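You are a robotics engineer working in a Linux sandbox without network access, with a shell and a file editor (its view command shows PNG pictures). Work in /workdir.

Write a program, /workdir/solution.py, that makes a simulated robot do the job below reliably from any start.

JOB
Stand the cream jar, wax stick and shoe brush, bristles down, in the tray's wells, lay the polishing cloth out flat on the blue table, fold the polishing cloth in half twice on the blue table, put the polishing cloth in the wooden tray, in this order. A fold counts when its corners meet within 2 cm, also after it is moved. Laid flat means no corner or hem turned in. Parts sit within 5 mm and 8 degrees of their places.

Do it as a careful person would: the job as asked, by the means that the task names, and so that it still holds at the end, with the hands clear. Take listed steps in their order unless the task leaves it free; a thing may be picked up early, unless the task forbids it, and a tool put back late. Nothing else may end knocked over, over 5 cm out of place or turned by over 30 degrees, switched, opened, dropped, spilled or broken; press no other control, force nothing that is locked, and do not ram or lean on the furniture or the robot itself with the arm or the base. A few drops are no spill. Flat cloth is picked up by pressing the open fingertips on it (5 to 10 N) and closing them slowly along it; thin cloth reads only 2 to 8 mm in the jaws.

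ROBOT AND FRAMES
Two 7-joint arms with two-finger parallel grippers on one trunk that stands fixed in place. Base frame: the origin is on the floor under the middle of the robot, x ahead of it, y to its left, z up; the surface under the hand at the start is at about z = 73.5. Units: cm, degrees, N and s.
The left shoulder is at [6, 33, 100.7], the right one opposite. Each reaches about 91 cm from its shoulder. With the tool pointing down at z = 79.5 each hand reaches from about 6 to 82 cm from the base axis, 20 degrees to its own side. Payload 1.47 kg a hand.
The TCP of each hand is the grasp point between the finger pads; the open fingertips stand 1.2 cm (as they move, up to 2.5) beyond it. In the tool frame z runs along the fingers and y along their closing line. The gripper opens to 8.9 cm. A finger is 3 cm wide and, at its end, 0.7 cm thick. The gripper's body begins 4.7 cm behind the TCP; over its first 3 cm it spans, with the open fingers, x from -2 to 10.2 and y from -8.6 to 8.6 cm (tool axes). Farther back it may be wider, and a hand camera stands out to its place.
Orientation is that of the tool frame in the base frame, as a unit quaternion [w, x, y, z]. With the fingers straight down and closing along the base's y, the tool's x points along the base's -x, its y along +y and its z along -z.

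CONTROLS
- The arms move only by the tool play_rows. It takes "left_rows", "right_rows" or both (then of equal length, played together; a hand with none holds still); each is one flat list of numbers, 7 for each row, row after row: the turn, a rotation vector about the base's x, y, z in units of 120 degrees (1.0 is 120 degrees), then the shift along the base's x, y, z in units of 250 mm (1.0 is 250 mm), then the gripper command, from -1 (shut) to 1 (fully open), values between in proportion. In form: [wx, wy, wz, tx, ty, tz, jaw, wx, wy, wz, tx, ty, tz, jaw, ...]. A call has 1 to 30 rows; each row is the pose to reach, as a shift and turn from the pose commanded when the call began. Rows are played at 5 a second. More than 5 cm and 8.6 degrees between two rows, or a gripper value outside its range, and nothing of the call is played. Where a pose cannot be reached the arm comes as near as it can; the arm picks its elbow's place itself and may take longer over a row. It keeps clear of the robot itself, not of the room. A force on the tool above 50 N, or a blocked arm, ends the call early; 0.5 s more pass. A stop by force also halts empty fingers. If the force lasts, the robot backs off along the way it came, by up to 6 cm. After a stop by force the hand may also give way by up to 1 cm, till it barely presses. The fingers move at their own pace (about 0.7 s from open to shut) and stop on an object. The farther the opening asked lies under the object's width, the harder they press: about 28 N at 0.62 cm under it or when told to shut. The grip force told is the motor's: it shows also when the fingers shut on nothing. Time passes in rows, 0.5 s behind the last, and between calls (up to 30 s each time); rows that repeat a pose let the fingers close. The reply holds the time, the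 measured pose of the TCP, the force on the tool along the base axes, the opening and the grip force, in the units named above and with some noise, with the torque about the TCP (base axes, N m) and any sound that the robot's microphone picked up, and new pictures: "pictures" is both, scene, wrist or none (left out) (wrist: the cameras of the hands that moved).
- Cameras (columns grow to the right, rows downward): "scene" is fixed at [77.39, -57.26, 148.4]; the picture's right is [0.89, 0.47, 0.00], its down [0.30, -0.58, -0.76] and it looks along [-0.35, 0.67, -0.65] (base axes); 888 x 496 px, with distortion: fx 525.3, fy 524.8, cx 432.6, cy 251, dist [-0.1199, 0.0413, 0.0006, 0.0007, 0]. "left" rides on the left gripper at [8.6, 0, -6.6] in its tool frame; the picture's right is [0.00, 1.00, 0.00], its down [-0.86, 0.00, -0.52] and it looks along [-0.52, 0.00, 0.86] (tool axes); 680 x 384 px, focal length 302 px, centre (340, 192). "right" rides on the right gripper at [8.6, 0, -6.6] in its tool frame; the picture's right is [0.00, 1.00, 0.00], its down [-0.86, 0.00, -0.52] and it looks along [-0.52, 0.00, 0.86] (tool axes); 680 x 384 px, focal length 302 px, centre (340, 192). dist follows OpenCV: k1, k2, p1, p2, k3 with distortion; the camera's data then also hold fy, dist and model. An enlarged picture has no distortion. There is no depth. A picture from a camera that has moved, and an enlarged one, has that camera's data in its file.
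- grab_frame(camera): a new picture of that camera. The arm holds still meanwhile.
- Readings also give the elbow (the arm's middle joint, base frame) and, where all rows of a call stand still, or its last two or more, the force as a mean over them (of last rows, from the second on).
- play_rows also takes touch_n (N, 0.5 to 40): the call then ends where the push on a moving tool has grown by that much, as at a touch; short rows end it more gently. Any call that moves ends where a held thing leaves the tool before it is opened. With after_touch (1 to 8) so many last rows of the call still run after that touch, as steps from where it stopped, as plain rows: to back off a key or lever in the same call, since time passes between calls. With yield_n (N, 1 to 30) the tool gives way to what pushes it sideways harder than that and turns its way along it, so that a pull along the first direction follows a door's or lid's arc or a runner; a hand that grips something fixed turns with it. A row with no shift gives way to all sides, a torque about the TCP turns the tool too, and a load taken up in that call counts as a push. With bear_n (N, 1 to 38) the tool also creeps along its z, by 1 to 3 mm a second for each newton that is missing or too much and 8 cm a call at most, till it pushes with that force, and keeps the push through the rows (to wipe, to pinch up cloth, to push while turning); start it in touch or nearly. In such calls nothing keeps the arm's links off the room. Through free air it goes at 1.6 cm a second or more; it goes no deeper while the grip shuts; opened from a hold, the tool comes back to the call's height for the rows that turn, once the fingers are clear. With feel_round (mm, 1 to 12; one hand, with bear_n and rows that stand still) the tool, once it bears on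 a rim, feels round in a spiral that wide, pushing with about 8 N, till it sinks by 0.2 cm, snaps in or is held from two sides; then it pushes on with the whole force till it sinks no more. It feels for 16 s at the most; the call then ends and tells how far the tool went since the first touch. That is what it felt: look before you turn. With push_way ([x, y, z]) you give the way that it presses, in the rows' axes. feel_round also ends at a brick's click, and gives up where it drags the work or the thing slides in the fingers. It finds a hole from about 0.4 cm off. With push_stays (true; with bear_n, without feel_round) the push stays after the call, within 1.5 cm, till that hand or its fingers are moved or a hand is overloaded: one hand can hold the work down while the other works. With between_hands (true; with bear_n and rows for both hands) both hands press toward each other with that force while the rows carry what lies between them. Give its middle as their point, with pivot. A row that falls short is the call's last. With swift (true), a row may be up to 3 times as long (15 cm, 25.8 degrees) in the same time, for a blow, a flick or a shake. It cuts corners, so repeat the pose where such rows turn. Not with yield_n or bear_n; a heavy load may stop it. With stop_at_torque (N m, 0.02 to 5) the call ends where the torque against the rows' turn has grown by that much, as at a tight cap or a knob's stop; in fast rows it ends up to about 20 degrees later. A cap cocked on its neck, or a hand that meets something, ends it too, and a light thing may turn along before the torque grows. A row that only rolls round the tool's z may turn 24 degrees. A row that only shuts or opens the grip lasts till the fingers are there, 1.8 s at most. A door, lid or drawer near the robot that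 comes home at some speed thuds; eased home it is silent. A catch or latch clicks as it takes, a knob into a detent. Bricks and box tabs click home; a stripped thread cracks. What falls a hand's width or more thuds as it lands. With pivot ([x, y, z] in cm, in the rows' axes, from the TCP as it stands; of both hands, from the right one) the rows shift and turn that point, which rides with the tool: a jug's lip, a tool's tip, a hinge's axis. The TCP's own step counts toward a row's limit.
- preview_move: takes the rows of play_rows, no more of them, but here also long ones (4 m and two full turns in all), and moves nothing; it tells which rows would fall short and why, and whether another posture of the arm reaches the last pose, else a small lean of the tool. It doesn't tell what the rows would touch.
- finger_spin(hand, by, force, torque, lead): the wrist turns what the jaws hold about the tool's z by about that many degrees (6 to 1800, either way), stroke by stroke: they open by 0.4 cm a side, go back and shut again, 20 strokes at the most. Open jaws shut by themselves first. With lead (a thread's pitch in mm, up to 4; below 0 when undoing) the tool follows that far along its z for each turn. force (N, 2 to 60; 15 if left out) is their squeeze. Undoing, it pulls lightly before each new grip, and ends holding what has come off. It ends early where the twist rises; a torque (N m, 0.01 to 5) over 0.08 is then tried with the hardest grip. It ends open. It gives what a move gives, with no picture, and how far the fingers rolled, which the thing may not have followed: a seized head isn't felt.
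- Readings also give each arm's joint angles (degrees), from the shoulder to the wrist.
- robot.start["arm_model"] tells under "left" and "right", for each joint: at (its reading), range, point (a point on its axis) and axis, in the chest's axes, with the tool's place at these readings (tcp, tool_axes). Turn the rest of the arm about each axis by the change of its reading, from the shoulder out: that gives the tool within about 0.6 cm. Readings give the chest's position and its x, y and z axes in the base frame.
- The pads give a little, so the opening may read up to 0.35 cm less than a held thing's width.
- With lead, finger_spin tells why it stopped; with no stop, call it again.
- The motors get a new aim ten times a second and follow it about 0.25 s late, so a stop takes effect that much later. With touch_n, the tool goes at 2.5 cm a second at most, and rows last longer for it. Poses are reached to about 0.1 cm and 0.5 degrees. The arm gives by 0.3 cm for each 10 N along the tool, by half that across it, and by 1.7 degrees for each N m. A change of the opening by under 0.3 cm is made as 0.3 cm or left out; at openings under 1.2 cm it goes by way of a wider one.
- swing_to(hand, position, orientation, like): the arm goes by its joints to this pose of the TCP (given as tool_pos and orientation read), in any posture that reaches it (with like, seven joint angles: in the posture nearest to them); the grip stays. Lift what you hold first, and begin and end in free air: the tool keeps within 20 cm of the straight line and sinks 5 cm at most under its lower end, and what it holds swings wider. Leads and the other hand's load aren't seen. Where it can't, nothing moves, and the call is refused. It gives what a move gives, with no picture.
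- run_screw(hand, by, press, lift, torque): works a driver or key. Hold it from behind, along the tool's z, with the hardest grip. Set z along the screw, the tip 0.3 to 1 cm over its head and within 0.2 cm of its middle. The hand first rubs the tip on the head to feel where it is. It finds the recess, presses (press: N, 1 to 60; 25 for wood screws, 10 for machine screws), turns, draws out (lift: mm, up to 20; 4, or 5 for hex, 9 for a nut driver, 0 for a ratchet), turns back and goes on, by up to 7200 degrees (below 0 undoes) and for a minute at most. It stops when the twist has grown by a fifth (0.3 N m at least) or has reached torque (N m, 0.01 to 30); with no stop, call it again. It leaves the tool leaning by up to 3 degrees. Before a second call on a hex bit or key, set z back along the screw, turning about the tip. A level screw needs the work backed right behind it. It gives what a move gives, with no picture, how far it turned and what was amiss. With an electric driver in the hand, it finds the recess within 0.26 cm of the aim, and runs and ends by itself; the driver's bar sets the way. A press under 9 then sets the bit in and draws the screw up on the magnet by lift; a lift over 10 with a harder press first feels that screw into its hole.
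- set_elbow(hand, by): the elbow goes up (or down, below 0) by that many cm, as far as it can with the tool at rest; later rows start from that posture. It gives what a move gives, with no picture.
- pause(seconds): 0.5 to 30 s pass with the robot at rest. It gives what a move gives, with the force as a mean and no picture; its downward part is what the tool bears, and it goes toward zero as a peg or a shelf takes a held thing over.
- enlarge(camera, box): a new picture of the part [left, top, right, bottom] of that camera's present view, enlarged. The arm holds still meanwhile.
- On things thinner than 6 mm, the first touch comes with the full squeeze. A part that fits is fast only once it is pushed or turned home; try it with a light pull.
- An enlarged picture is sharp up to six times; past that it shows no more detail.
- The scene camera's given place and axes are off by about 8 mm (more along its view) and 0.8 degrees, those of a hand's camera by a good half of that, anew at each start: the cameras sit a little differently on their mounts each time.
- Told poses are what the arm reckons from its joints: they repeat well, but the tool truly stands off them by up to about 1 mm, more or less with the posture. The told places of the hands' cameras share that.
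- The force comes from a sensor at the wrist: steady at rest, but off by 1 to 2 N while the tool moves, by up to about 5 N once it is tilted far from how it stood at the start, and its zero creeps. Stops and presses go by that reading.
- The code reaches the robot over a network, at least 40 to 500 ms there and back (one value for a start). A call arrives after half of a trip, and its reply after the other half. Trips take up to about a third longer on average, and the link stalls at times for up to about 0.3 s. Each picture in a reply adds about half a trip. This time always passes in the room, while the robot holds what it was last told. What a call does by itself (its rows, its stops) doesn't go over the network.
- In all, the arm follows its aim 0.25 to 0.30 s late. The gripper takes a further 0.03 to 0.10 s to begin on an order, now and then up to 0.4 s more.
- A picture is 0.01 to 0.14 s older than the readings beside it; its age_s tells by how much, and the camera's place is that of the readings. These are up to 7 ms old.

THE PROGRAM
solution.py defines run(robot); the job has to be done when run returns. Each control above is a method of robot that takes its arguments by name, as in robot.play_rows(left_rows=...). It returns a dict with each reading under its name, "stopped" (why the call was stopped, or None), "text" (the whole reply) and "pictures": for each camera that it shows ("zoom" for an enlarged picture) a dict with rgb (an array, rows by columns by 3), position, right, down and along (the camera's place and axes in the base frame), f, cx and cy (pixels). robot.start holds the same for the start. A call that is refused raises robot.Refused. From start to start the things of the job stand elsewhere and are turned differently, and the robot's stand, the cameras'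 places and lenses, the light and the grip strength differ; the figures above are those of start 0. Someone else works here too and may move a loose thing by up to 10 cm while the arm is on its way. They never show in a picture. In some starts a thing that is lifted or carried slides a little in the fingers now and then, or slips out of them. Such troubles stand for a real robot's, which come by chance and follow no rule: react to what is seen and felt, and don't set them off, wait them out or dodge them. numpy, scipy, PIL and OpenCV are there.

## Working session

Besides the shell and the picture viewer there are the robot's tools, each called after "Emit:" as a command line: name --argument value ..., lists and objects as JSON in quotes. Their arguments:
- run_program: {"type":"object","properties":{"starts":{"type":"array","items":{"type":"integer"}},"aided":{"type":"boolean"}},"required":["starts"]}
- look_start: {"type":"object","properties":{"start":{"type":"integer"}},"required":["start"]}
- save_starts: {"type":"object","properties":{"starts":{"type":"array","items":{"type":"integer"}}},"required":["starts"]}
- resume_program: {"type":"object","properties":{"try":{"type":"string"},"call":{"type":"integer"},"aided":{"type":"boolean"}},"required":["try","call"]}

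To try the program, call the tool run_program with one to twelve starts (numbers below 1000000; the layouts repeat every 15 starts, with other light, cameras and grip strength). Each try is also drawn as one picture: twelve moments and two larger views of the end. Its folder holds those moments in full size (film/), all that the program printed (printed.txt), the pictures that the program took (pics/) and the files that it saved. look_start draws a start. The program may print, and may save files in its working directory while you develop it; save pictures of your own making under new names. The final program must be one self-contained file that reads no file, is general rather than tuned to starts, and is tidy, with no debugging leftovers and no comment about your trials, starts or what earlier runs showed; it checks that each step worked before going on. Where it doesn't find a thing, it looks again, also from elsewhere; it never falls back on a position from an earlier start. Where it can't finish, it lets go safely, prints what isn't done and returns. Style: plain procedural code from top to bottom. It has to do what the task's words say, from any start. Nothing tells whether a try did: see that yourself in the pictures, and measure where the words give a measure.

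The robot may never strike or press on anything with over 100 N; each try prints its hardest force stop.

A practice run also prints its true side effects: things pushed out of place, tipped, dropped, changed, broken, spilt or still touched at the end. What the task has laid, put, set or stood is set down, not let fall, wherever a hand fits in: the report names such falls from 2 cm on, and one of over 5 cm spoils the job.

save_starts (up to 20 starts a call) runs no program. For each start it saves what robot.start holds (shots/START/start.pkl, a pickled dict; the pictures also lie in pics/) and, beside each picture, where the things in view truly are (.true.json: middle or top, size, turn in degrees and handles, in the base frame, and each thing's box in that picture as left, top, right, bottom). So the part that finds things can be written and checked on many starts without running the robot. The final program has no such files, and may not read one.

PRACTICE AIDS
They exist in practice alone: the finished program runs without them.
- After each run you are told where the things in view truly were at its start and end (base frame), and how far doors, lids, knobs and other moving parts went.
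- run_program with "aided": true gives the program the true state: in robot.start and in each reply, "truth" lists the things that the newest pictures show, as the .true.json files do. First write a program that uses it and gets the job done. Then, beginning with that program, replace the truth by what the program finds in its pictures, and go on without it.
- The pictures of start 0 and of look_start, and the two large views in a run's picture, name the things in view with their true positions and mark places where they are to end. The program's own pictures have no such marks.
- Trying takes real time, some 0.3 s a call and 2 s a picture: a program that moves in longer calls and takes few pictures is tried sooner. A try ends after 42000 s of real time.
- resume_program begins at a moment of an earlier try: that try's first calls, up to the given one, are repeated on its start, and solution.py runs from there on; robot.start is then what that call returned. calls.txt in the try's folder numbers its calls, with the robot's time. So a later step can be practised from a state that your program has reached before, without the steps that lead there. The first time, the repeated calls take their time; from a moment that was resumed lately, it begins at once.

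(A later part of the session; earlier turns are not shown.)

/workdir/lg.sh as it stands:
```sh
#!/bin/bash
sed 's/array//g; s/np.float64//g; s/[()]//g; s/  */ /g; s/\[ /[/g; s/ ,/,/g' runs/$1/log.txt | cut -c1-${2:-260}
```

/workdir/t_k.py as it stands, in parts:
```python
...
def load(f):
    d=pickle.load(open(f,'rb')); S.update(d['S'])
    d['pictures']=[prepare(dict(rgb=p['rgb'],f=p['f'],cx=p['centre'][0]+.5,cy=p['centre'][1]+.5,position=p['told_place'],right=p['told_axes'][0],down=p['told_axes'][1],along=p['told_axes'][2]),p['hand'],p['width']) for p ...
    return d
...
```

View /workdir/tmp/a.png

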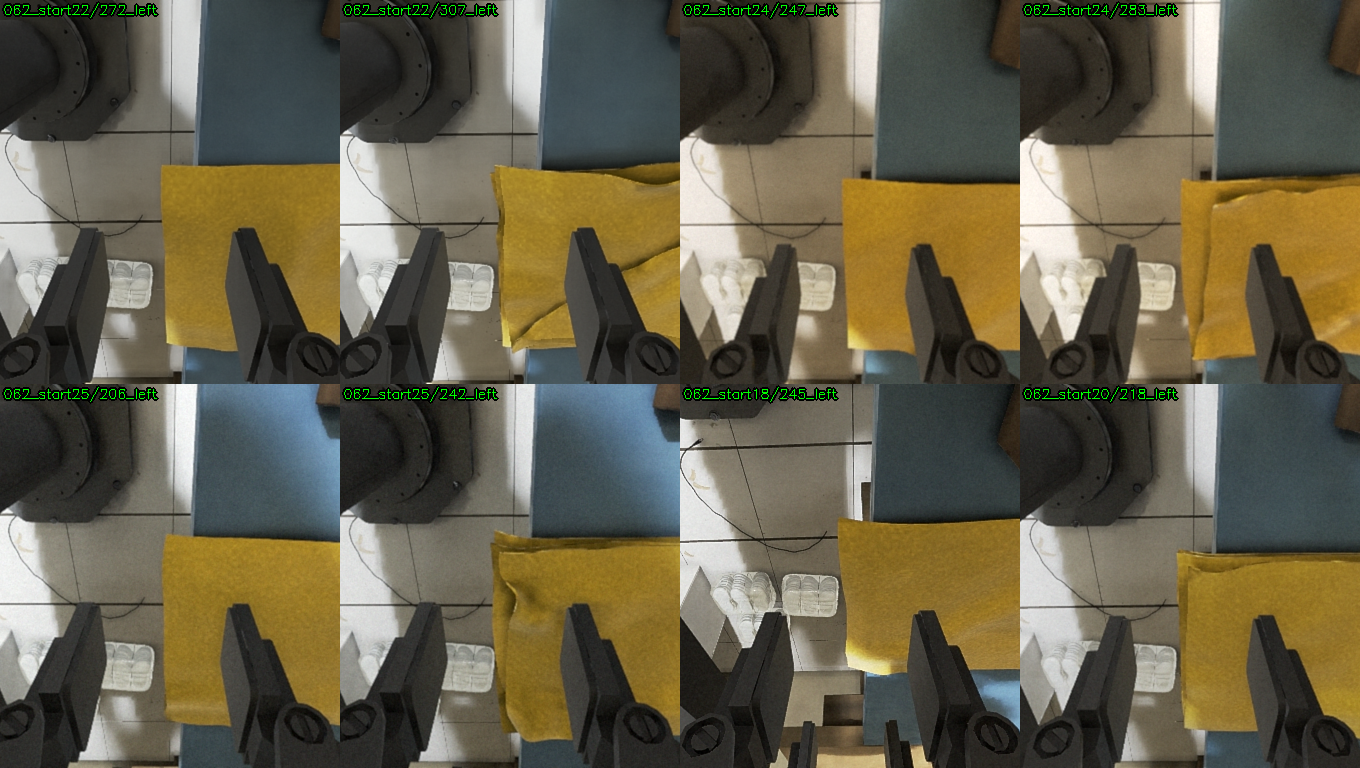

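```bash
cd /workdir && ./lg.sh 062_start18 200 | grep -m1 arms; ./lg.sh 062_start17 200 | grep -m1 arms; ./lg.sh 062_start16 200 | grep -m1 arms; cat xl3.py | head -40; python3 - <<'E'
import pickle
m=pickle.load(open('/workdir/shots/0/start.pkl','rb'))['arm_model']['right']
print(m if not isinstance(m,dict) else {k:(v if k!='joints' else [(j['at'],j['range'],j['point'],j['axis']) for j in v]) for k,v in m.items()})
E
```

```text
[476/1576 #200] arms [86.3, 21.8, -33.6, 147.9, -27.6, -11.1, 172.6], [9.92, 18.3, 126.29] [-37.9, -49.2, 105.0, 158.6, 58.6, 28.4, 105.3], [-9.1, -14.79, 118.78]
[391/1102 #187] arms [115.4, 22.2, -55.1, 152.2, 9.8, 6.1, 144.2], [3.91, 18.6, 126.68] [-61.4, -16.8, 112.5, 161.9, -9.9, -0.4, 153.6], [5.3, -21.51, 128.18]
[423/1134 #186] arms [-55.4, -29.7, 121.8, 149.5, 44.7, 10.0, 117.4], [0.09, 16.49, 124.79] [-58.3, -18.4, 114.8, 161.9, 11.1, 0.0, 138.0], [4.1, -20.79, 127.79]
def edgeshot(hand, tag):
    c = np.array([339.5, 191.5]) + np.array([0, 302 * np.tan(np.arctan2(7.0, 8.4) - np.radians(31)) * 1.0])
    r = S['robot'].enlarge(camera=hand, box=[int(c[0]-170), int(c[1]-60), int(c[0]+170), int(c[1]+130)])
    im = (255 * (r['pictures']['zoom']['rgb'][:, :, ::-1] / 255.) ** 0.6).astype(np.uint8)
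    cv2.imwrite('cu_%03d_%s.png' % (S['calls'], '%s_%.2f_%.0f_f%.0f' % (tag, opening(hand), S['now'][hand + '_grip_force'], force(hand)[2])), im)

def to_edge():
    for _ in range(3):
        line = see_cloth(); note(dists())
        if lies_at_edge(line): break
        slide_to_edge(line)
    return line

def sweep(tips, forward, ahead=4.5, height=1.1):
    set_jaws(dict.fromkeys(HANDS, 2.5), wait=1); edgeshot('right', 'open')
    move(laying_paths([(-ahead, height, 0.0)], tips, forward, HANDS_APART, facing(forward)), step=0.6, settle=0); edgeshot('right', 'swept')
    move(laying_paths([(-ahead, 7.0, 0.0)], tips, forward, HANDS_APART, facing(forward)), step=2.0, settle=0)
    move(laying_paths([(-ahead, 12.0, 0.0)], tips, forward, HANDS_APART + 10, facing(forward)), step=3.0, settle=0)

def variants(line, pitch, V):
    near, far = near_and_far(line); bite = S["edge"] + INSIDE_EDGE - near[0]; note('bite', bite)
    if not take_at_edge(line, pitch): return
    edgeshot('right', 'l'); lean = np.array([0.0, -pitch])
    lift = [(-0.5, 5.0, 0.0), (0.0, 12.5, 0.0), (-4.5, 12.5, 0.0)]
    for i, v in enumerate(V):
        if i: carry_cloth(laying_paths(V[i-1][::-1], goal, turn, HANDS_APART, facing(turn), lean), 2.0)
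        carry_cloth(laying_paths(lift[min(i, 1):], np.array([S["edge"], near[1]]), 0.0, HANDS_APART, facing(), lean), 1.5)
        F, turn = far_end(); goal = F - bite * way(turn); note('goal', goal, turn)
        P = laying_paths(v, goal, turn, HANDS_APART, facing(turn), lean)
        carry_cloth({h: p[:3] for h, p in P.items()}, 1.5); edgeshot('right', 'm%d' % i)
        carry_cloth({h: p[3:] for h, p in P.items()}, 1.0); edgeshot('right', 'e%d' % i)
    note('arms', *[(S['now'][h + '_joint angles'], S['now'][h + '_elbow']) for h in HANDS])
    sweep(goal, turn)
    line = see_cloth(); is_folded(line, 2)

def scoop(line, bite=3.0, w=4.5, roll=4.0, push=0.35, shots=True):
    near, far = near_and_far(line); forward = angle_of(far - near)
    middle = near + (bite - w / 2) * way(forward)
    grasps = {h: pose(*pinch_pose(middle + SIDE[h] * HANDS_APART / 2 * way(forward + 90), forward + SIDE[h] * 90, width=w)[:2], roll * way(forward)) for h in HANDS}
    hover(grasps, line, w); come_down(grasps)
{'at': [60.02, -22.59, -21.45, 117.63, -8.16, 83.56, -138.98], 'range': [[-175.0, 175.0], [-116.0, 118.0], [-175.0, 175.0], [-3.0, 181.0], [-175.0, 175.0], [-95.0, 178.0], [-175.0, 175.0]], 'point': [[6.0, -33.0, 0.0], [6.0, -33.0, 0.0], [0.38, -42.75, 27.05], [4.29, -39.8, 28.93], [31.35, -17.74, 32.74], [31.35, -17.74, 32.74], [37.09, -12.75, 23.04]], 'axis': [[0.0, 0.0, 1.0], [-0.8662, 0.4997, 0.0], [-0.1919, -0.3328, 0.9233], [-0.6375, 0.7575, 0.1405], [0.7501, 0.6519, -0.1114], [-0.6561, 0.7547, -0.0006], [0.001, 0.0, -1.0]], 'slides': [False, False, False, False, False, False, False], 'tcp': [37.11, -12.75, 8.06], 'tool_axes': [[-1.0, 0.0003, -0.001], [0.0003, 1.0, 0.0], [0.001, 0.0, -1.0]]}
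```

```bash
cd /workdir && ls && wc -l src/*.py && cat src/a_core.py
```

```text
bite.py
build.py
cu.py
dev.py
ed.py
exp.py
jut.py
land.py
lg.sh
mont.py
old
pics
ply.py
pm.py
runs
shots
sol_lib.py
solution.py
src
st.py
start0
t_b8.py
t_br.py
t_cal.py
t_ch.py
t_cl.py
t_col.py
t_d.py
t_e.py
t_edge.py
t_f.py
t_g.py
t_h.py
t_i.py
t_it.py
t_it2.py
t_j.py
t_jar.py
t_k.py
t_l.py
t_m.py
t_ov.py
t_p.py
t_plan.py
t_r.py
t_s.py
t_x.py
tmp
v.py
v2.py
v3.py
v4.py
v5.py
v6.py
x1.py
x_head.py
xl3.py
xl4.py
xl5.py
xl6.py
xlib.py
xlib2.py
  319 src/a_core.py
  460 src/b_vision.py
  370 src/c_items.py
  102 src/d_cloth.py
  332 src/e_spread.py
  232 src/f_fold.py
   50 src/y_main.py
 1865 total
"""Stand the jar, wax stick and brush in the tray; spread, fold and stow the cloth.

Lengths are in cm and angles in degrees, in the robot's base frame.  A hand pose is
(position, heading of the tool's x axis, lean), where the lean is a horizontal vector
that tells which way and by how many degrees the fingers point off the vertical.
"""
import re
from itertools import islice, product

import cv2
import numpy as np
from scipy import ndimage
from scipy.optimize import least_squares
from scipy.spatial.distance import cdist
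from scipy.spatial.transform import Rotation
import time, pickle  #DBG
np.set_printoptions(precision=2, suppress=True, linewidth=200)  #DBG

HANDS = ("left", "right")
OTHER = {"left": "right", "right": "left"}
SIDE = {"left": 1.0, "right": -1.0}
SHOULDER = {"left": np.array([6.0, 33.0, 100.7]), "right": np.array([6.0, -33.0, 100.7])}
ARM_LENGTH, WRIST_BACK, WRIST_ASIDE = 64.9, 24.7, 7.6
FULL_OPEN, PINCH_WIDTH = 8.89, 4.0
CAMERA_IN_TOOL = np.array([8.6, 0.0, -6.6])
CAMERA_PITCH = 31.0
UP = np.array([0.0, 0.0, 1.0])

TRAY_SIZE, TRAY_HEIGHT, TRAY_FLOOR = (27.0, 20.0), 2.6, 0.6
BAY_MIDDLE, BAY_SIZE = np.array([-3.5, 0.0]), 18.8
WELLS = {"cream jar": np.array([9.75, -3.05]), "wax stick": np.array([9.75, -7.8]),
         "shoe brush": np.array([9.75, 4.75])}
CLOTH_SIZE = 30.0

S = {}
LOG = [None]  #DBG
def note(*a):  #DBG
    if LOG[0] is None: LOG[0] = open('log.txt', 'w'); LOG.append(time.time())  #DBG
    print('[%.0f/%.0f #%d]' % (S.get('now', {}).get('t', 0), time.time() - LOG[1], S.get('calls', 0)), *[round(float(x), 2) if isinstance(x, (float, np.floating)) else x for x in a], file=LOG[0], flush=True)  #DBG
def tr(name, key=None):  #DBG
    for t in S.get('truth', []):  #DBG
        if t['name'] == name and (key is None or key in t): return t if key is None else t[key]  #DBG


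# ---------------------------------------------------------------- geometry

def unit(v):
    v = np.asarray(v, float)
    return v / np.maximum(np.linalg.norm(v, axis=-1, keepdims=True), 1e-9)


def length(v):
    return np.linalg.norm(v, axis=-1)


def way(angle):
    return np.array([np.cos(np.radians(angle)), np.sin(np.radians(angle))])


def angle_of(v):
    return float(np.degrees(np.arctan2(v[1], v[0])))


def nearest_turn(angle, to, period=360.0):
    return angle + period * round((to - angle) / period)


def at_height(xy, height):
    """The point at this height over the table."""
    return np.array([xy[0], xy[1], S["z"] + height])


def about(axis, angle):
    return Rotation.from_rotvec(np.radians(angle) * np.asarray(axis, float)).as_matrix()


def rectangle(middle, size):
    return np.asarray(middle) + np.array([[-1, -1], [1, -1], [1, 1], [-1, 1]]) * np.asarray(size) / 2


def circle(middle, radius, count=24):
    return np.asarray(middle) + radius * way(np.arange(count) * 360 / count).T


def lathe(*rings):
    return np.vstack([np.c_[circle((0, 0), radius, 20), np.full(20, z)] for radius, z in rings])


def tool_axes(heading, lean):
    leaning = Rotation.from_rotvec(np.radians([lean[1], -lean[0], 0.0])).as_matrix()
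    return leaning @ about(UP, heading) @ np.diag([1.0, -1.0, -1.0])


def heading_and_lean(axes, near):
    z = axes[:, 2]
    lean = unit(z[:2]) * np.degrees(np.arctan2(length(z[:2]), -z[2]))
    x = Rotation.from_rotvec(np.radians([-lean[1], lean[0], 0.0])).apply(axes[:, 0])
    return nearest_turn(angle_of(x), near), lean


def pose(position, heading, lean=(0.0, 0.0)):
    return np.array(position, float), float(heading), np.array(lean, float)


def shifted(hand_pose, by):
    return pose(hand_pose[0] + by, hand_pose[1], hand_pose[2])


def tip_length(opening):
    """How far the fingertips stand beyond the TCP."""
    return float(np.interp(opening, [0, 1.5, 3, 5, 7, 8.9], [2.45, 2.5, 2.47, 2.3, 1.87, 1.25]))


def outward(hand, point):
    return angle_of(np.asarray(point)[:2] - SHOULDER[hand][:2])


def spare_reach(hand, hand_pose):
    """How much arm length is left at this pose; below zero it is out of reach."""
    position, heading, lean = hand_pose
    if abs(heading - outward(hand, position)) > 158:
        return -99.0
    z = tool_axes(heading, lean)[:, 2]
    arm = position - WRIST_BACK * z - SHOULDER[hand]
    along = arm @ z
    return ARM_LENGTH - np.hypot(along, length(arm - along * z) - WRIST_ASIDE)


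def reaching(hand, position, heading, lean=(0.0, 0.0), spare=1.0):
    """This pose, with the fingers leaning outward as far as is needed to reach it."""
    for extra in range(0, 60, 2):
        candidate = pose(position, heading, np.array(lean) + extra * way(outward(hand, position)))
        if spare_reach(hand, candidate) >= spare:
            break
    return candidate


# ---------------------------------------------------------------- room for the hand

def finger_points(width):
    tip = tip_length(width)
    return np.array([[x, side * (width / 2 + y), tip - back] for side in (-1, 1) for x in (-1.5, 0, 1.5)
                     for back, thick in ((0, 0.7), (1.5, 1.1), (3, 1.5), (5, 2.2)) for y in (0, thick)])


def body_points(width):
    knuckles = [[x, y * (width / 2 + 4.2), -4.7] for x in (-2, 2) for y in (-1, -0.6, 0, 0.6, 1)]
    camera = [[x, y, z] for x in (6, 8, 10.2) for y in (-4.7, -2.3, 0, 2.3, 4.7) for z in (-4.7, -8)]
    return np.vstack([knuckles, camera, lathe((5.6, -8.0), (5.6, -15.0), (5.6, -25.0))[::2]])


def in_base(points, hand_pose):
    return hand_pose[0] + points @ tool_axes(*hand_pose[1:]).T


def hand_points(hand_pose, width=PINCH_WIDTH):
    return in_base(np.vstack([finger_points(width), body_points(width)]), hand_pose)


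def intrusions(points):
    """How deep each point is in the space kept for things behind, left of and right of the table."""
    x, y, height = points[:, 0], points[:, 1], points[:, 2] - S["z"]
    (_, right), (far, left) = S["table"]
    return np.array([np.minimum(x - far, 2.0 * (height - 18.5)),
                     np.minimum(y - left - 5.5, 8.0 + 1.5 * np.maximum(x - far + 26.0, 0.0) - height),
                     np.minimum(right - 4.0 - y, 14.0 - height)])


def kept_clear(hand_pose, width):
    """This pose, pushed back toward the table as far as the hand intrudes on the surroundings."""
    if S["table"] is None:
        return hand_pose
    behind, left, right = np.maximum(intrusions(in_base(body_points(width), hand_pose)).max(1), 0.0)
    return shifted(hand_pose, [-behind, right - left, 0.0])


# ---------------------------------------------------------------- motion

def tcp(hand):
    return np.array(S["now"][hand + "_tool_pos"], float)


def axes_now(hand):
    w, x, y, z = S["now"][hand + "_orientation"]
    return Rotation.from_quat([x, y, z, w]).as_matrix()


def pose_now(hand):
    roll = SIDE[hand] * S["now"][hand + "_joint angles"][6]
    return pose(tcp(hand), *heading_and_lean(axes_now(hand), outward(hand, tcp(hand)) + roll))


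def opening(hand):
    return float(S["now"][hand + "_grip_width"])


def force(hand):
    return np.array(S["now"][hand + "_ft_force"], float)


def jaw_command(width):
    return float(np.clip(2 * width / FULL_OPEN - 1, -1, 1))


def play(rows, **options):
    """Play rows for one or both hands; tells whether the call was stopped early."""
    flat = {hand + "_rows": [float(v) for row in own for v in row] for hand, own in rows.items()}
    S["now"] = S["robot"].play_rows(pictures="none", **flat, **options)
    S['calls'] = S.get('calls', 0) + 1; S['truth'] = S['now'].get('truth', [])  #DBG
    for l in S['now']['text'].split('\n'):  #DBG
        if not l.startswith(('t:', 'left_', 'right_', 'chest')) and 'joints allow' not in l and 'as much as was asked' not in l and 'stops so far' not in l: note('   !!', l[:230])  #DBG
    return bool(S["now"]["stopped"])


def spaced(paths, step):
    """The hands' paths with poses put in between, in step with each other and near enough to be rows."""
    track = {hand: [pose_now(hand)] for hand in paths}
    for leg in zip(*paths.values()):
        starts = [own[-1] for own in track.values()]
        count = max(max(length(b[0] - a[0]) / step, np.hypot(b[1] - a[1], length(b[2] - a[2])) / 7.8)
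                    for a, b in zip(starts, leg))
        count = max(1, int(np.ceil(count - 1e-6)))
        for own, a, b in zip(track.values(), starts, leg):
            own += [tuple(u + (v - u) * (i + 1) / count for u, v in zip(a, b)) for i in range(count)]
    return track


def rows_to(hand, poses, widths=None):
    """The rows that take this hand from where it is through these poses and openings."""
    origin, back = tcp(hand), axes_now(hand).T
    widths = [S["width"][hand]] * len(poses) if widths is None else widths
    return [[*Rotation.from_matrix(tool_axes(heading, lean) @ back).as_rotvec(degrees=True) / 120,
             *(position - origin) / 25, jaw_command(width)] for (position, heading, lean), width in zip(poses, widths)]


def reachable(paths):
    """Whether the arms can follow these paths together."""
    rows = {hand + "_rows": np.ravel(rows_to(hand, poses)).tolist() for hand, poses in paths.items()}
    try:
        text = S["robot"].preview_move(**rows)["text"]
    except S["robot"].Refused:
        note('preview refused')  #DBG
        return False
    if "fall short" in text: note('preview', text[:150].replace('\n', ' '))  #DBG
    return "fall short" not in text


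def move(paths, step=4.0, widths=None, settle=1, **options):
    """Take each hand through its list of poses, in step; tells whether it was stopped."""
    S["width"].update(widths or {})
    ahead = {hand: [kept_clear(own, S["width"][hand]) for own in poses[1:] + poses[-1:] * settle]
             for hand, poses in spaced(paths, step).items()}
    shortfalls = 0
    while all(ahead.values()):
        track = spaced(ahead, min(step + 0.5, 4.9))
        if play({hand: rows_to(hand, poses[1:31]) for hand, poses in track.items()}, **options):
            return True
        short = re.search(r"out of reach.*?row (\d+)", S["now"]["text"])
        shortfalls += short is not None
        if shortfalls > 3:
            return True
        ahead = {hand: poses[31 if short is None else int(short[1]) + 1:] for hand, poses in track.items()}
    return False


def unwind(hand):
    """Bring the arm back to its first posture if its shoulder has wound far from it; the tool stays."""
    if np.abs(np.subtract(S["now"][hand + "_joint angles"], S["posture"][hand]))[[0, 2]].max() > 55:
        note('unwind', hand, S["now"][hand + "_joint angles"], S["posture"][hand])  #DBG
        try:
            S["now"] = S["robot"].swing_to(hand=hand, position=tcp(hand).tolist(), like=S["posture"][hand],
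                                           orientation=S["now"][hand + "_orientation"])
        except S["robot"].Refused:
            note('unwind refused')  #DBG
            pass


def go(hand, *poses, width=None, **options):
    return move({hand: list(poses)}, widths=None if width is None else {hand: width}, **options)


def set_jaws(widths, rows=1, wait=2, **options):
    """Open or shut the fingers over so many rows, with the hands at rest."""
    ramp = {hand: np.linspace(opening(hand), width, rows + 1)[1:] for hand, width in widths.items()}
    S["width"].update(widths)
    return play({hand: [[0] * 6 + [jaw_command(w)] for w in [*own, *[own[-1]] * wait]]
                 for hand, own in ramp.items()}, **options)


def touch_down(hand, depth, push=3.0, step=0.3):
    """Lower the hand by at most this depth; tells whether it met something."""
    return go(hand, shifted(pose_now(hand), -depth * UP), step=step, settle=0, touch_n=push)


def parked(hand):
    return pose([36.0, SIDE[hand] * 47.0 - 5.0, S["z"] + 32.0], SIDE[hand] * 10.0)


def raised(hand, height):
    """The present pose, lifted to at least this height over the table."""
    position, heading, lean = pose_now(hand)
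    return reaching(hand, at_height(position, max(height, position[2] - S["z"])), heading, lean, spare=0.3)


def park(*hands):
    hands = [hand for hand in hands if length(tcp(hand) - parked(hand)[0]) > 2]
    if hands:
        move({hand: [raised(hand, 18.0), parked(hand)] for hand in hands}, step=4.8, settle=0)


def approach(hand, target, height):
    """A path to this pose that keeps at this height over the table on its way."""
    over = reaching(hand, at_height(target[0], max(height, target[0][2] - S["z"])), *target[1:], spare=0.3)
    return [raised(hand, height), over, target]


def travel(targets, widths=None, height=14.0):
    """Bring empty hands to these poses, keeping above the things on the table."""
    return move({hand: approach(hand, target, height) for hand, target in targets.items()}, step=4.8, widths=widths)
```

```bash
cd /workdir && cat src/f_fold.py src/y_main.py
```

```text
# ---------------------------------------------------------------- folding and stowing
# Both hands carry a crease or an end of the cloth, and lay it down with that part leading.
# Stations: how far the fingertips are short of the goal, how high, and their tilt.

FIRST_FOLD = [(19.0, 17.0, 0.0), (17.0, 13.0, 8.0), (11.0, 8.0, 20.0), (3.0, 2.5, 32.0), (0.0, 1.2, 32.0)]
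LIFT_END = [(0.5, 5.0, 0.0), (2.0, 12.5, 0.0), (-3.0, 12.5, 0.0)]
SECOND_FOLD = [(12.0, 12.5, 0.0), (8.0, 10.7, 12.0), (4.0, 7.3, 22.0), (1.1, 3.6, 22.0), (0.0, 1.4, 22.0)]
LIFT_SQUARE = [(-2.0, 6.0, 0.0), (-7.0, 13.0, 0.0), (-9.0, 21.0, 0.0)]
INTO_BAY = [(14.0, 21.0, 0.0), (14.0, 15.0, 0.0), (13.0, 12.5, 4.0), (8.0, 8.0, 11.0), (2.5, 3.6, 18.0),
            (0.0, 2.2, 18.0)]
HANDS_APART, SLIDE_WIDTH, EDGE_WIDTH, EDGE_TILT, OVERHANG, INSIDE_EDGE = 11.4, 8.0, 4.5, 19.0, 2.0, 1.0


def midlines(corners):
    middles = (corners + np.roll(corners, 1, 0)) / 2
    return sorted([middles[[0, 2]], middles[[1, 3]]], key=lambda ends: length(ends[0] - ends[1]))


def near_and_far(line, forward=0.0):
    """The middles of the folded cloth's two ends that follow each other most nearly in this direction."""
    short, long = midlines(box_of(line))
    axes = [long] if length(long[0] - long[1]) > 0.75 * CLOTH_SIZE else [short, long]
    return max((ends[::k] for ends in axes for k in (1, -1)), key=lambda ends: unit(ends[1] - ends[0]) @ way(forward))


def is_folded(line, times):
    """Whether this is the outline of the cloth folded in half so many times, edge on edge."""
    if line is None or not times:
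        return line is not None and is_flat(line, 0.6)
    short, long = (length(a - b) for a, b in midlines(box_of(line)))
    note('folded?', times, short, long, area(line), dists())  #DBG
    if times == 1:
        return 13.8 < short < 15.9 and 28.5 < long < 30.9 and area(line) > 395
    return 12.5 < short and long < 16.6 and area(line) > 165
def dists():  #DBG
    c = np.array(cloth_truth()[0]) if cloth_truth() else np.zeros((4, 3))  #DBG
    return 'DIST', [round(float(length(c[i] - c[j])), 1) for i, j in ((0, 1), (1, 2), (2, 3), (3, 0), (0, 2), (1, 3))]  #DBG


def laying_paths(stations, goal, forward, gap, headings, lean=(0.0, 0.0)):
    """The hands' paths when they lay what they hold at the goal, the left hand lying across from the right one."""
    across = way(forward + 90.0) * np.sign(way(forward)[0])
    return {hand: [tip_pose(hand, goal - back * way(forward) + SIDE[hand] * gap / 2 * across, height,
                            headings[hand], lean - tilt * way(forward)) for back, height, tilt in stations]
            for hand in HANDS}


def facing(turn=0.0):
    """Headings at which the hands stand closest together, with their cameras outward."""
    return {hand: turn + SIDE[hand] * 90.0 for hand in HANDS}


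def carry_cloth(paths, step):
    """Take the held cloth along these paths; tells whether both hands still hold it."""
    if move(paths, step=step, settle=2) or min(map(opening, HANDS)) < EMPTY:
        put_cloth_down(HANDS)
        return False
    snap('carried'); note(dists())  #DBG
    return True


def draw_off(forward):
    """Open the tilted fingers, draw them out from under the cloth and bring the hands up and apart."""
    set_jaws(dict.fromkeys(HANDS, 2.5), wait=1)
    paths = {hand: [reaching(hand, *shifted(pose_now(hand), np.append(3.5 * way(forward), 1.0)), spare=0.3)]
             for hand in HANDS}
    move(paths, step=0.8, settle=0)
    for hand in HANDS:
        apart = np.append(5.0 * unit(tcp(hand) - tcp(OTHER[hand]))[:2], 0.0)
        clear = reaching(hand, *shifted(paths[hand][0], np.append(way(forward), 5.0)))
        paths[hand] = [clear, reaching(hand, clear[0] + apart + 4.0 * UP, clear[1])]
    move(paths, step=2.0, settle=0)


def first_fold(line):
    """Pinch the flat cloth at both ends of a midline, lift it till the halves hang together and lay them down."""
    forward, goal = 65.0, np.array([S["edge"] + 22.0, lane() + 6.0])
    corners = line[cdist(square_of(line), line).argmin(1)]
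    creases = [(nearest_turn(forward + 90.0 - angle_of(a - b), 0.0), (a + b) / 2, length(a - b) - 4.0)
               for ends in midlines(corners) for a, b in (ends, ends[::-1])]
    for turn, middle, gap in sorted(creases, key=lambda crease: abs(crease[0])):
        heading = forward - 90.0
        spots = {hand: middle + SIDE[hand] * gap / 2 * way(forward + 90.0 - turn) for hand in HANDS}
        grasps = {hand: pinch_pose(spot, heading - turn) for hand, spot in spots.items()}
        laying = laying_paths(FIRST_FOLD, goal, forward, gap, dict.fromkeys(HANDS, heading))
        paths = {hand: [tip_pose(hand, spot, height, heading - turn) for height in (7.0, 17.0)] + laying[hand]
                 for hand, spot in spots.items()}
        if reachable({hand: [*approach(hand, hover_over(hand, own), 10.0), own, *paths[hand]]
                      for hand, own in grasps.items()}):
            break
    else:
        return
    if not hover(grasps, line, PINCH_WIDTH):
        return
    pinch(grasps, 0.45, (0.0, 0.0))
    if not all(ONE_LAYER <= opening(hand) < WEDGED for hand in HANDS):
        release(HANDS)
    elif carry_cloth({hand: own[:3] for hand, own in paths.items()}, 2.0) \
            and carry_cloth({hand: own[3:] for hand, own in paths.items()}, 1.5):
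        draw_off(forward)


def edge_place():
    """Where the cloth's near end has to jut over the table's edge: as far between the arms as the tray allows."""
    return np.array([S["edge"] - OVERHANG, np.clip(-3.0, lane() - 10.0, lane() + 10.0)])


def edge_lean():
    """How the hands lean along the table's edge, so that neither wrist comes too near its shoulder."""
    y = edge_place()[1]
    return np.array([0.0, 2.0 * (y - np.clip(y, -3.0, 3.0))])


def lies_at_edge(line):
    near, far = near_and_far(line)
    note('at edge?', near, far, angle_of(far - near), S["edge"], lane())  #DBG
    return (np.abs(near - edge_place()) < [0.55, 1.5]).all() and abs(angle_of(far - near)) < 3.5


def slide_to_edge(line, forward=0.0):
    """Press the fingertips on the middle of the folded cloth, and turn and slide it to the table's near edge."""
    near, far = near_and_far(line, forward)
    middle, goal, turn = (near + far) / 2, edge_place() + [length(far - near) / 2, 0.0], -angle_of(far - near)
    press = pinch_pose(middle, outward("right", middle) - turn / 2, width=SLIDE_WIDTH)
    park("left")
    if not hover({"right": press}, line, SLIDE_WIDTH):
        return False
    come_down({"right": press})
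    height, roomy = tcp("right")[2] - S["z"] - 0.2, [middle[0], np.clip(middle[1], lane() - 7.0, lane() + 7.0)]
    go("right", *[pose(at_height(spot, height), press[1] + share * turn)
                  for spot, share in ((middle, 0.0), (roomy, 0.1), (roomy, 0.9), (goal, 1.0))], step=0.5, settle=2)
    note('slid', force("right"))  #DBG
    go("right", raised("right", 8.0), step=1.0, settle=0)
    return True


def edge_pose(hand, tip, tilt, width):
    """The pose with the inner fingertip resting on this point and, by the tilt, the outer one lower down."""
    axes = about((0, 1, 0), -tilt) @ tool_axes(SIDE[hand] * 90.0, edge_lean())
    offset = axes @ [0.0, SIDE[hand] * width / 2, tip_length(width)] - 1.2 * abs(axes[2, 0]) * UP
    return pose(tip - offset, *heading_and_lean(axes, SIDE[hand] * 90.0))


def roll_jaws(tips, stages):
    """Take the jaws through these stages of tilt and opening, with the inner fingertips at rest."""
    steps = np.vstack([np.linspace(a, b, 6)[1:] for a, b in zip(stages, stages[1:])] + [stages[-1]] * 2)
    S["width"].update(dict.fromkeys(HANDS, stages[-1][1]))
    play({hand: rows_to(hand, [edge_pose(hand, tip, *step) for step in steps], steps[:, 1]) for hand, tip in tips.items()})


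def take_at_edge(line, least, most):
    """Pin the cloth inside the table's edge and roll its jutting end up into the jaws.

    Tells whether both jaws then read as they should with all layers in them; else it lets go.
    """
    near, _ = near_and_far(line)
    tips = {hand: at_height((S["edge"] + INSIDE_EDGE, near[1] + SIDE[hand] * HANDS_APART / 2), 0.0) for hand in HANDS}
    if not hover({hand: edge_pose(hand, tips[hand] - 2.0 * UP, 0.0, EDGE_WIDTH) for hand in HANDS}, line, EDGE_WIDTH):
        return False
    grasps = {hand: edge_pose(hand, tips[hand], EDGE_TILT, EDGE_WIDTH) for hand in HANDS}
    come_down(grasps)
    note('arms', *[(S['now'][h + '_joint angles'], S['now'][h + '_elbow']) for h in HANDS])  #DBG
    tips = {hand: at_height(tips[hand], tcp(hand)[2] - grasps[hand][0][2]) for hand in HANDS}
    if max(tip[2] for tip in tips.values()) < S["z"] + 1.4:
        roll_jaws(tips, [(EDGE_TILT, EDGE_WIDTH), (EDGE_TILT, tips["left"][0] - near[0] - 0.6),
                         (0.0, INSIDE_EDGE + 0.3), (0.0, 0.0)])
        note('closed', *[(opening(h), force(h)) for h in grasps])  #DBG
        move({hand: [shifted(pose_now(hand), 1.5 * UP)] for hand in HANDS}, step=0.5, settle=2)
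        note('lifted', *[(opening(h), force(h)) for h in grasps])  #DBG
        if all(least <= opening(hand) < most for hand in HANDS):
            return True
        roll_jaws(tips, [(0.0, 0.0), (0.0, 0.0), (0.0, EDGE_WIDTH)])
    move({hand: [pose(at_height(tcp(hand), 9.0), SIDE[hand] * 90.0)] for hand in HANDS}, step=1.0, settle=0)
    return False


def end_paths(stations, goal, forward=0.0):
    """The paths of the hands that hold an end of the folded cloth."""
    return laying_paths(stations, goal, forward, HANDS_APART, facing(nearest_turn(forward, 0.0, 180.0)), edge_lean())


def far_end():
    """The middle of the held strip's far end, as it lies on the table; or None."""
    pictures = [take_picture(hand) for hand in HANDS]
    line = cloth_outline(pictures, 0.3)
    dump('far', pictures=pictures, line=line, truth=cloth_truth())  #DBG
    if line is None or not 12.0 < line[:, 0].max() - tcp("left")[0] < 20.0:
        return None
    short = line[:, 0].max() - line[:, 0]
    y = np.percentile(line[(short > 2.0) & (short < 6.0), 1], [25, 75]).mean()
    end = line[(short < 3.0) & (np.abs(line[:, 1] - y) < 6.0), 0]
    note('far end', np.median(end), y, cloth_truth())  #DBG
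    return np.array([np.median(end), y]) if len(end) else None


def second_fold(line):
    """Lift the strip's near end, see where its far end then lies and lay the one on the other."""
    near, far = near_and_far(line)
    held = np.array([S["edge"] + INSIDE_EDGE, near[1]])
    if not (take_at_edge(line, ONE_LAYER, TWO_LAYERS) and carry_cloth(end_paths(LIFT_END, held), 1.5)):
        return
    end = far_end()
    end = held + [19.0, 0.0] if end is None else end
    lying = angle_of(end - held)
    goal, forward = end - (held[0] - near[0] - 0.6) * way(lying), lying + angle_of(far - near)
    if carry_cloth(end_paths(SECOND_FOLD, goal, forward), 1.2):
        set_jaws(dict.fromkeys(HANDS, 2.5), wait=1)
        for station, gap, step in (((-4.0, 1.1, 0.0), 0.0, 0.6), ((-4.0, 7.0, 0.0), 0.0, 2.0), ((0.0, 12.0, 0.0), 10.0, 3.0)):
            move(laying_paths([station], goal, forward, HANDS_APART + gap, facing(forward)), step=step, settle=0)


def into_bay(stations):
    return end_paths(stations, on_tray(BAY_MIDDLE + [-4.8, 0.0])[:2], S["tray"][2] + 180.0)


def stow(line):
    """Take the folded cloth by its open end, see where the tray is and lay the cloth in its bay."""
    held = np.array([S["edge"] + INSIDE_EDGE, near_and_far(line)[0][1]])
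    if not (take_at_edge(line, 0.375, 0.75) and carry_cloth(end_paths(LIFT_SQUARE, held), 2.0)
            and carry_cloth(into_bay(INTO_BAY[:1]), 2.0)):
        return
    pictures = [take_picture(hand) for hand in HANDS]
    dump('hang', pictures=pictures)  #DBG
    for picture in pictures:
        picture["clear"] &= ~ndimage.binary_dilation(colours(picture)["cloth"], iterations=6)
    refresh_tray(pictures)
    if carry_cloth(into_bay(INTO_BAY), 1.5):
        set_jaws(dict.fromkeys(HANDS, 2.5), wait=1)
        move(into_bay([(-0.5, 1.9, 0.0)]), step=0.6, widths=dict.fromkeys(HANDS, EDGE_WIDTH))
        move(into_bay([(-0.5, 8.0, 0.0)]), step=1.0, settle=0)


# ---------------------------------------------------------------- the job

def begin(robot):
    S.update(robot=robot, now=robot.start, z=73.5, width=dict.fromkeys(HANDS, FULL_OPEN), frames={}, stood=[], touched=set(),
             table=None, misses=[], pinched={}, posture={}, doubtful=[],
             mount=dict.fromkeys(HANDS, np.zeros(6)), cast=dict.fromkeys(HANDS, np.zeros(2)))


def is_stowed(line):
    return is_folded(line, 2) and over_bay(line, 0.3).mean() > 0.95


def fold_and_stow(line):
    """Fold the flat cloth twice and put it in the tray; gives how many of these three steps hold."""
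    for done, step in enumerate((first_fold, second_fold, stow)):
        forward = 180.0 if step is stow else 0.0
        for _ in range(7 if done else 3):
            if done and (forward or not lies_at_edge(line)):
                forward = 0.0 if slide_to_edge(line, forward) else forward
            else:
                step(line)
            line = see_cloth()
            dump('see', pictures=S['pictures'], line=line, truth=cloth_truth())  #DBG
            if not is_folded(line, done) or is_stowed(line):
                break
        if not (is_stowed(line) if step is stow else is_folded(line, done + 1)):
            return done
    return 3


def run(robot):
    begin(robot)
    if not survey():
        print("Not done: the blue table or the tray was not found.")
        return
    for name in THINGS:
        if stand_in_well(name):
            S["stood"].append(name)
        else:
            print("Not done:", name)
    pickle.dump({k: v for k, v in S.items() if k not in ('robot', 'now', 'pictures')}, open('state.pkl', 'wb'))  #DBG
    for _ in range(1):
        line = spread_cloth()
        done = -1 if line is None else fold_and_stow(line)
        print('done', done, S['now']['t'])  #DBG
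        if done in (-1, 3):
            break
    park(*HANDS)
```

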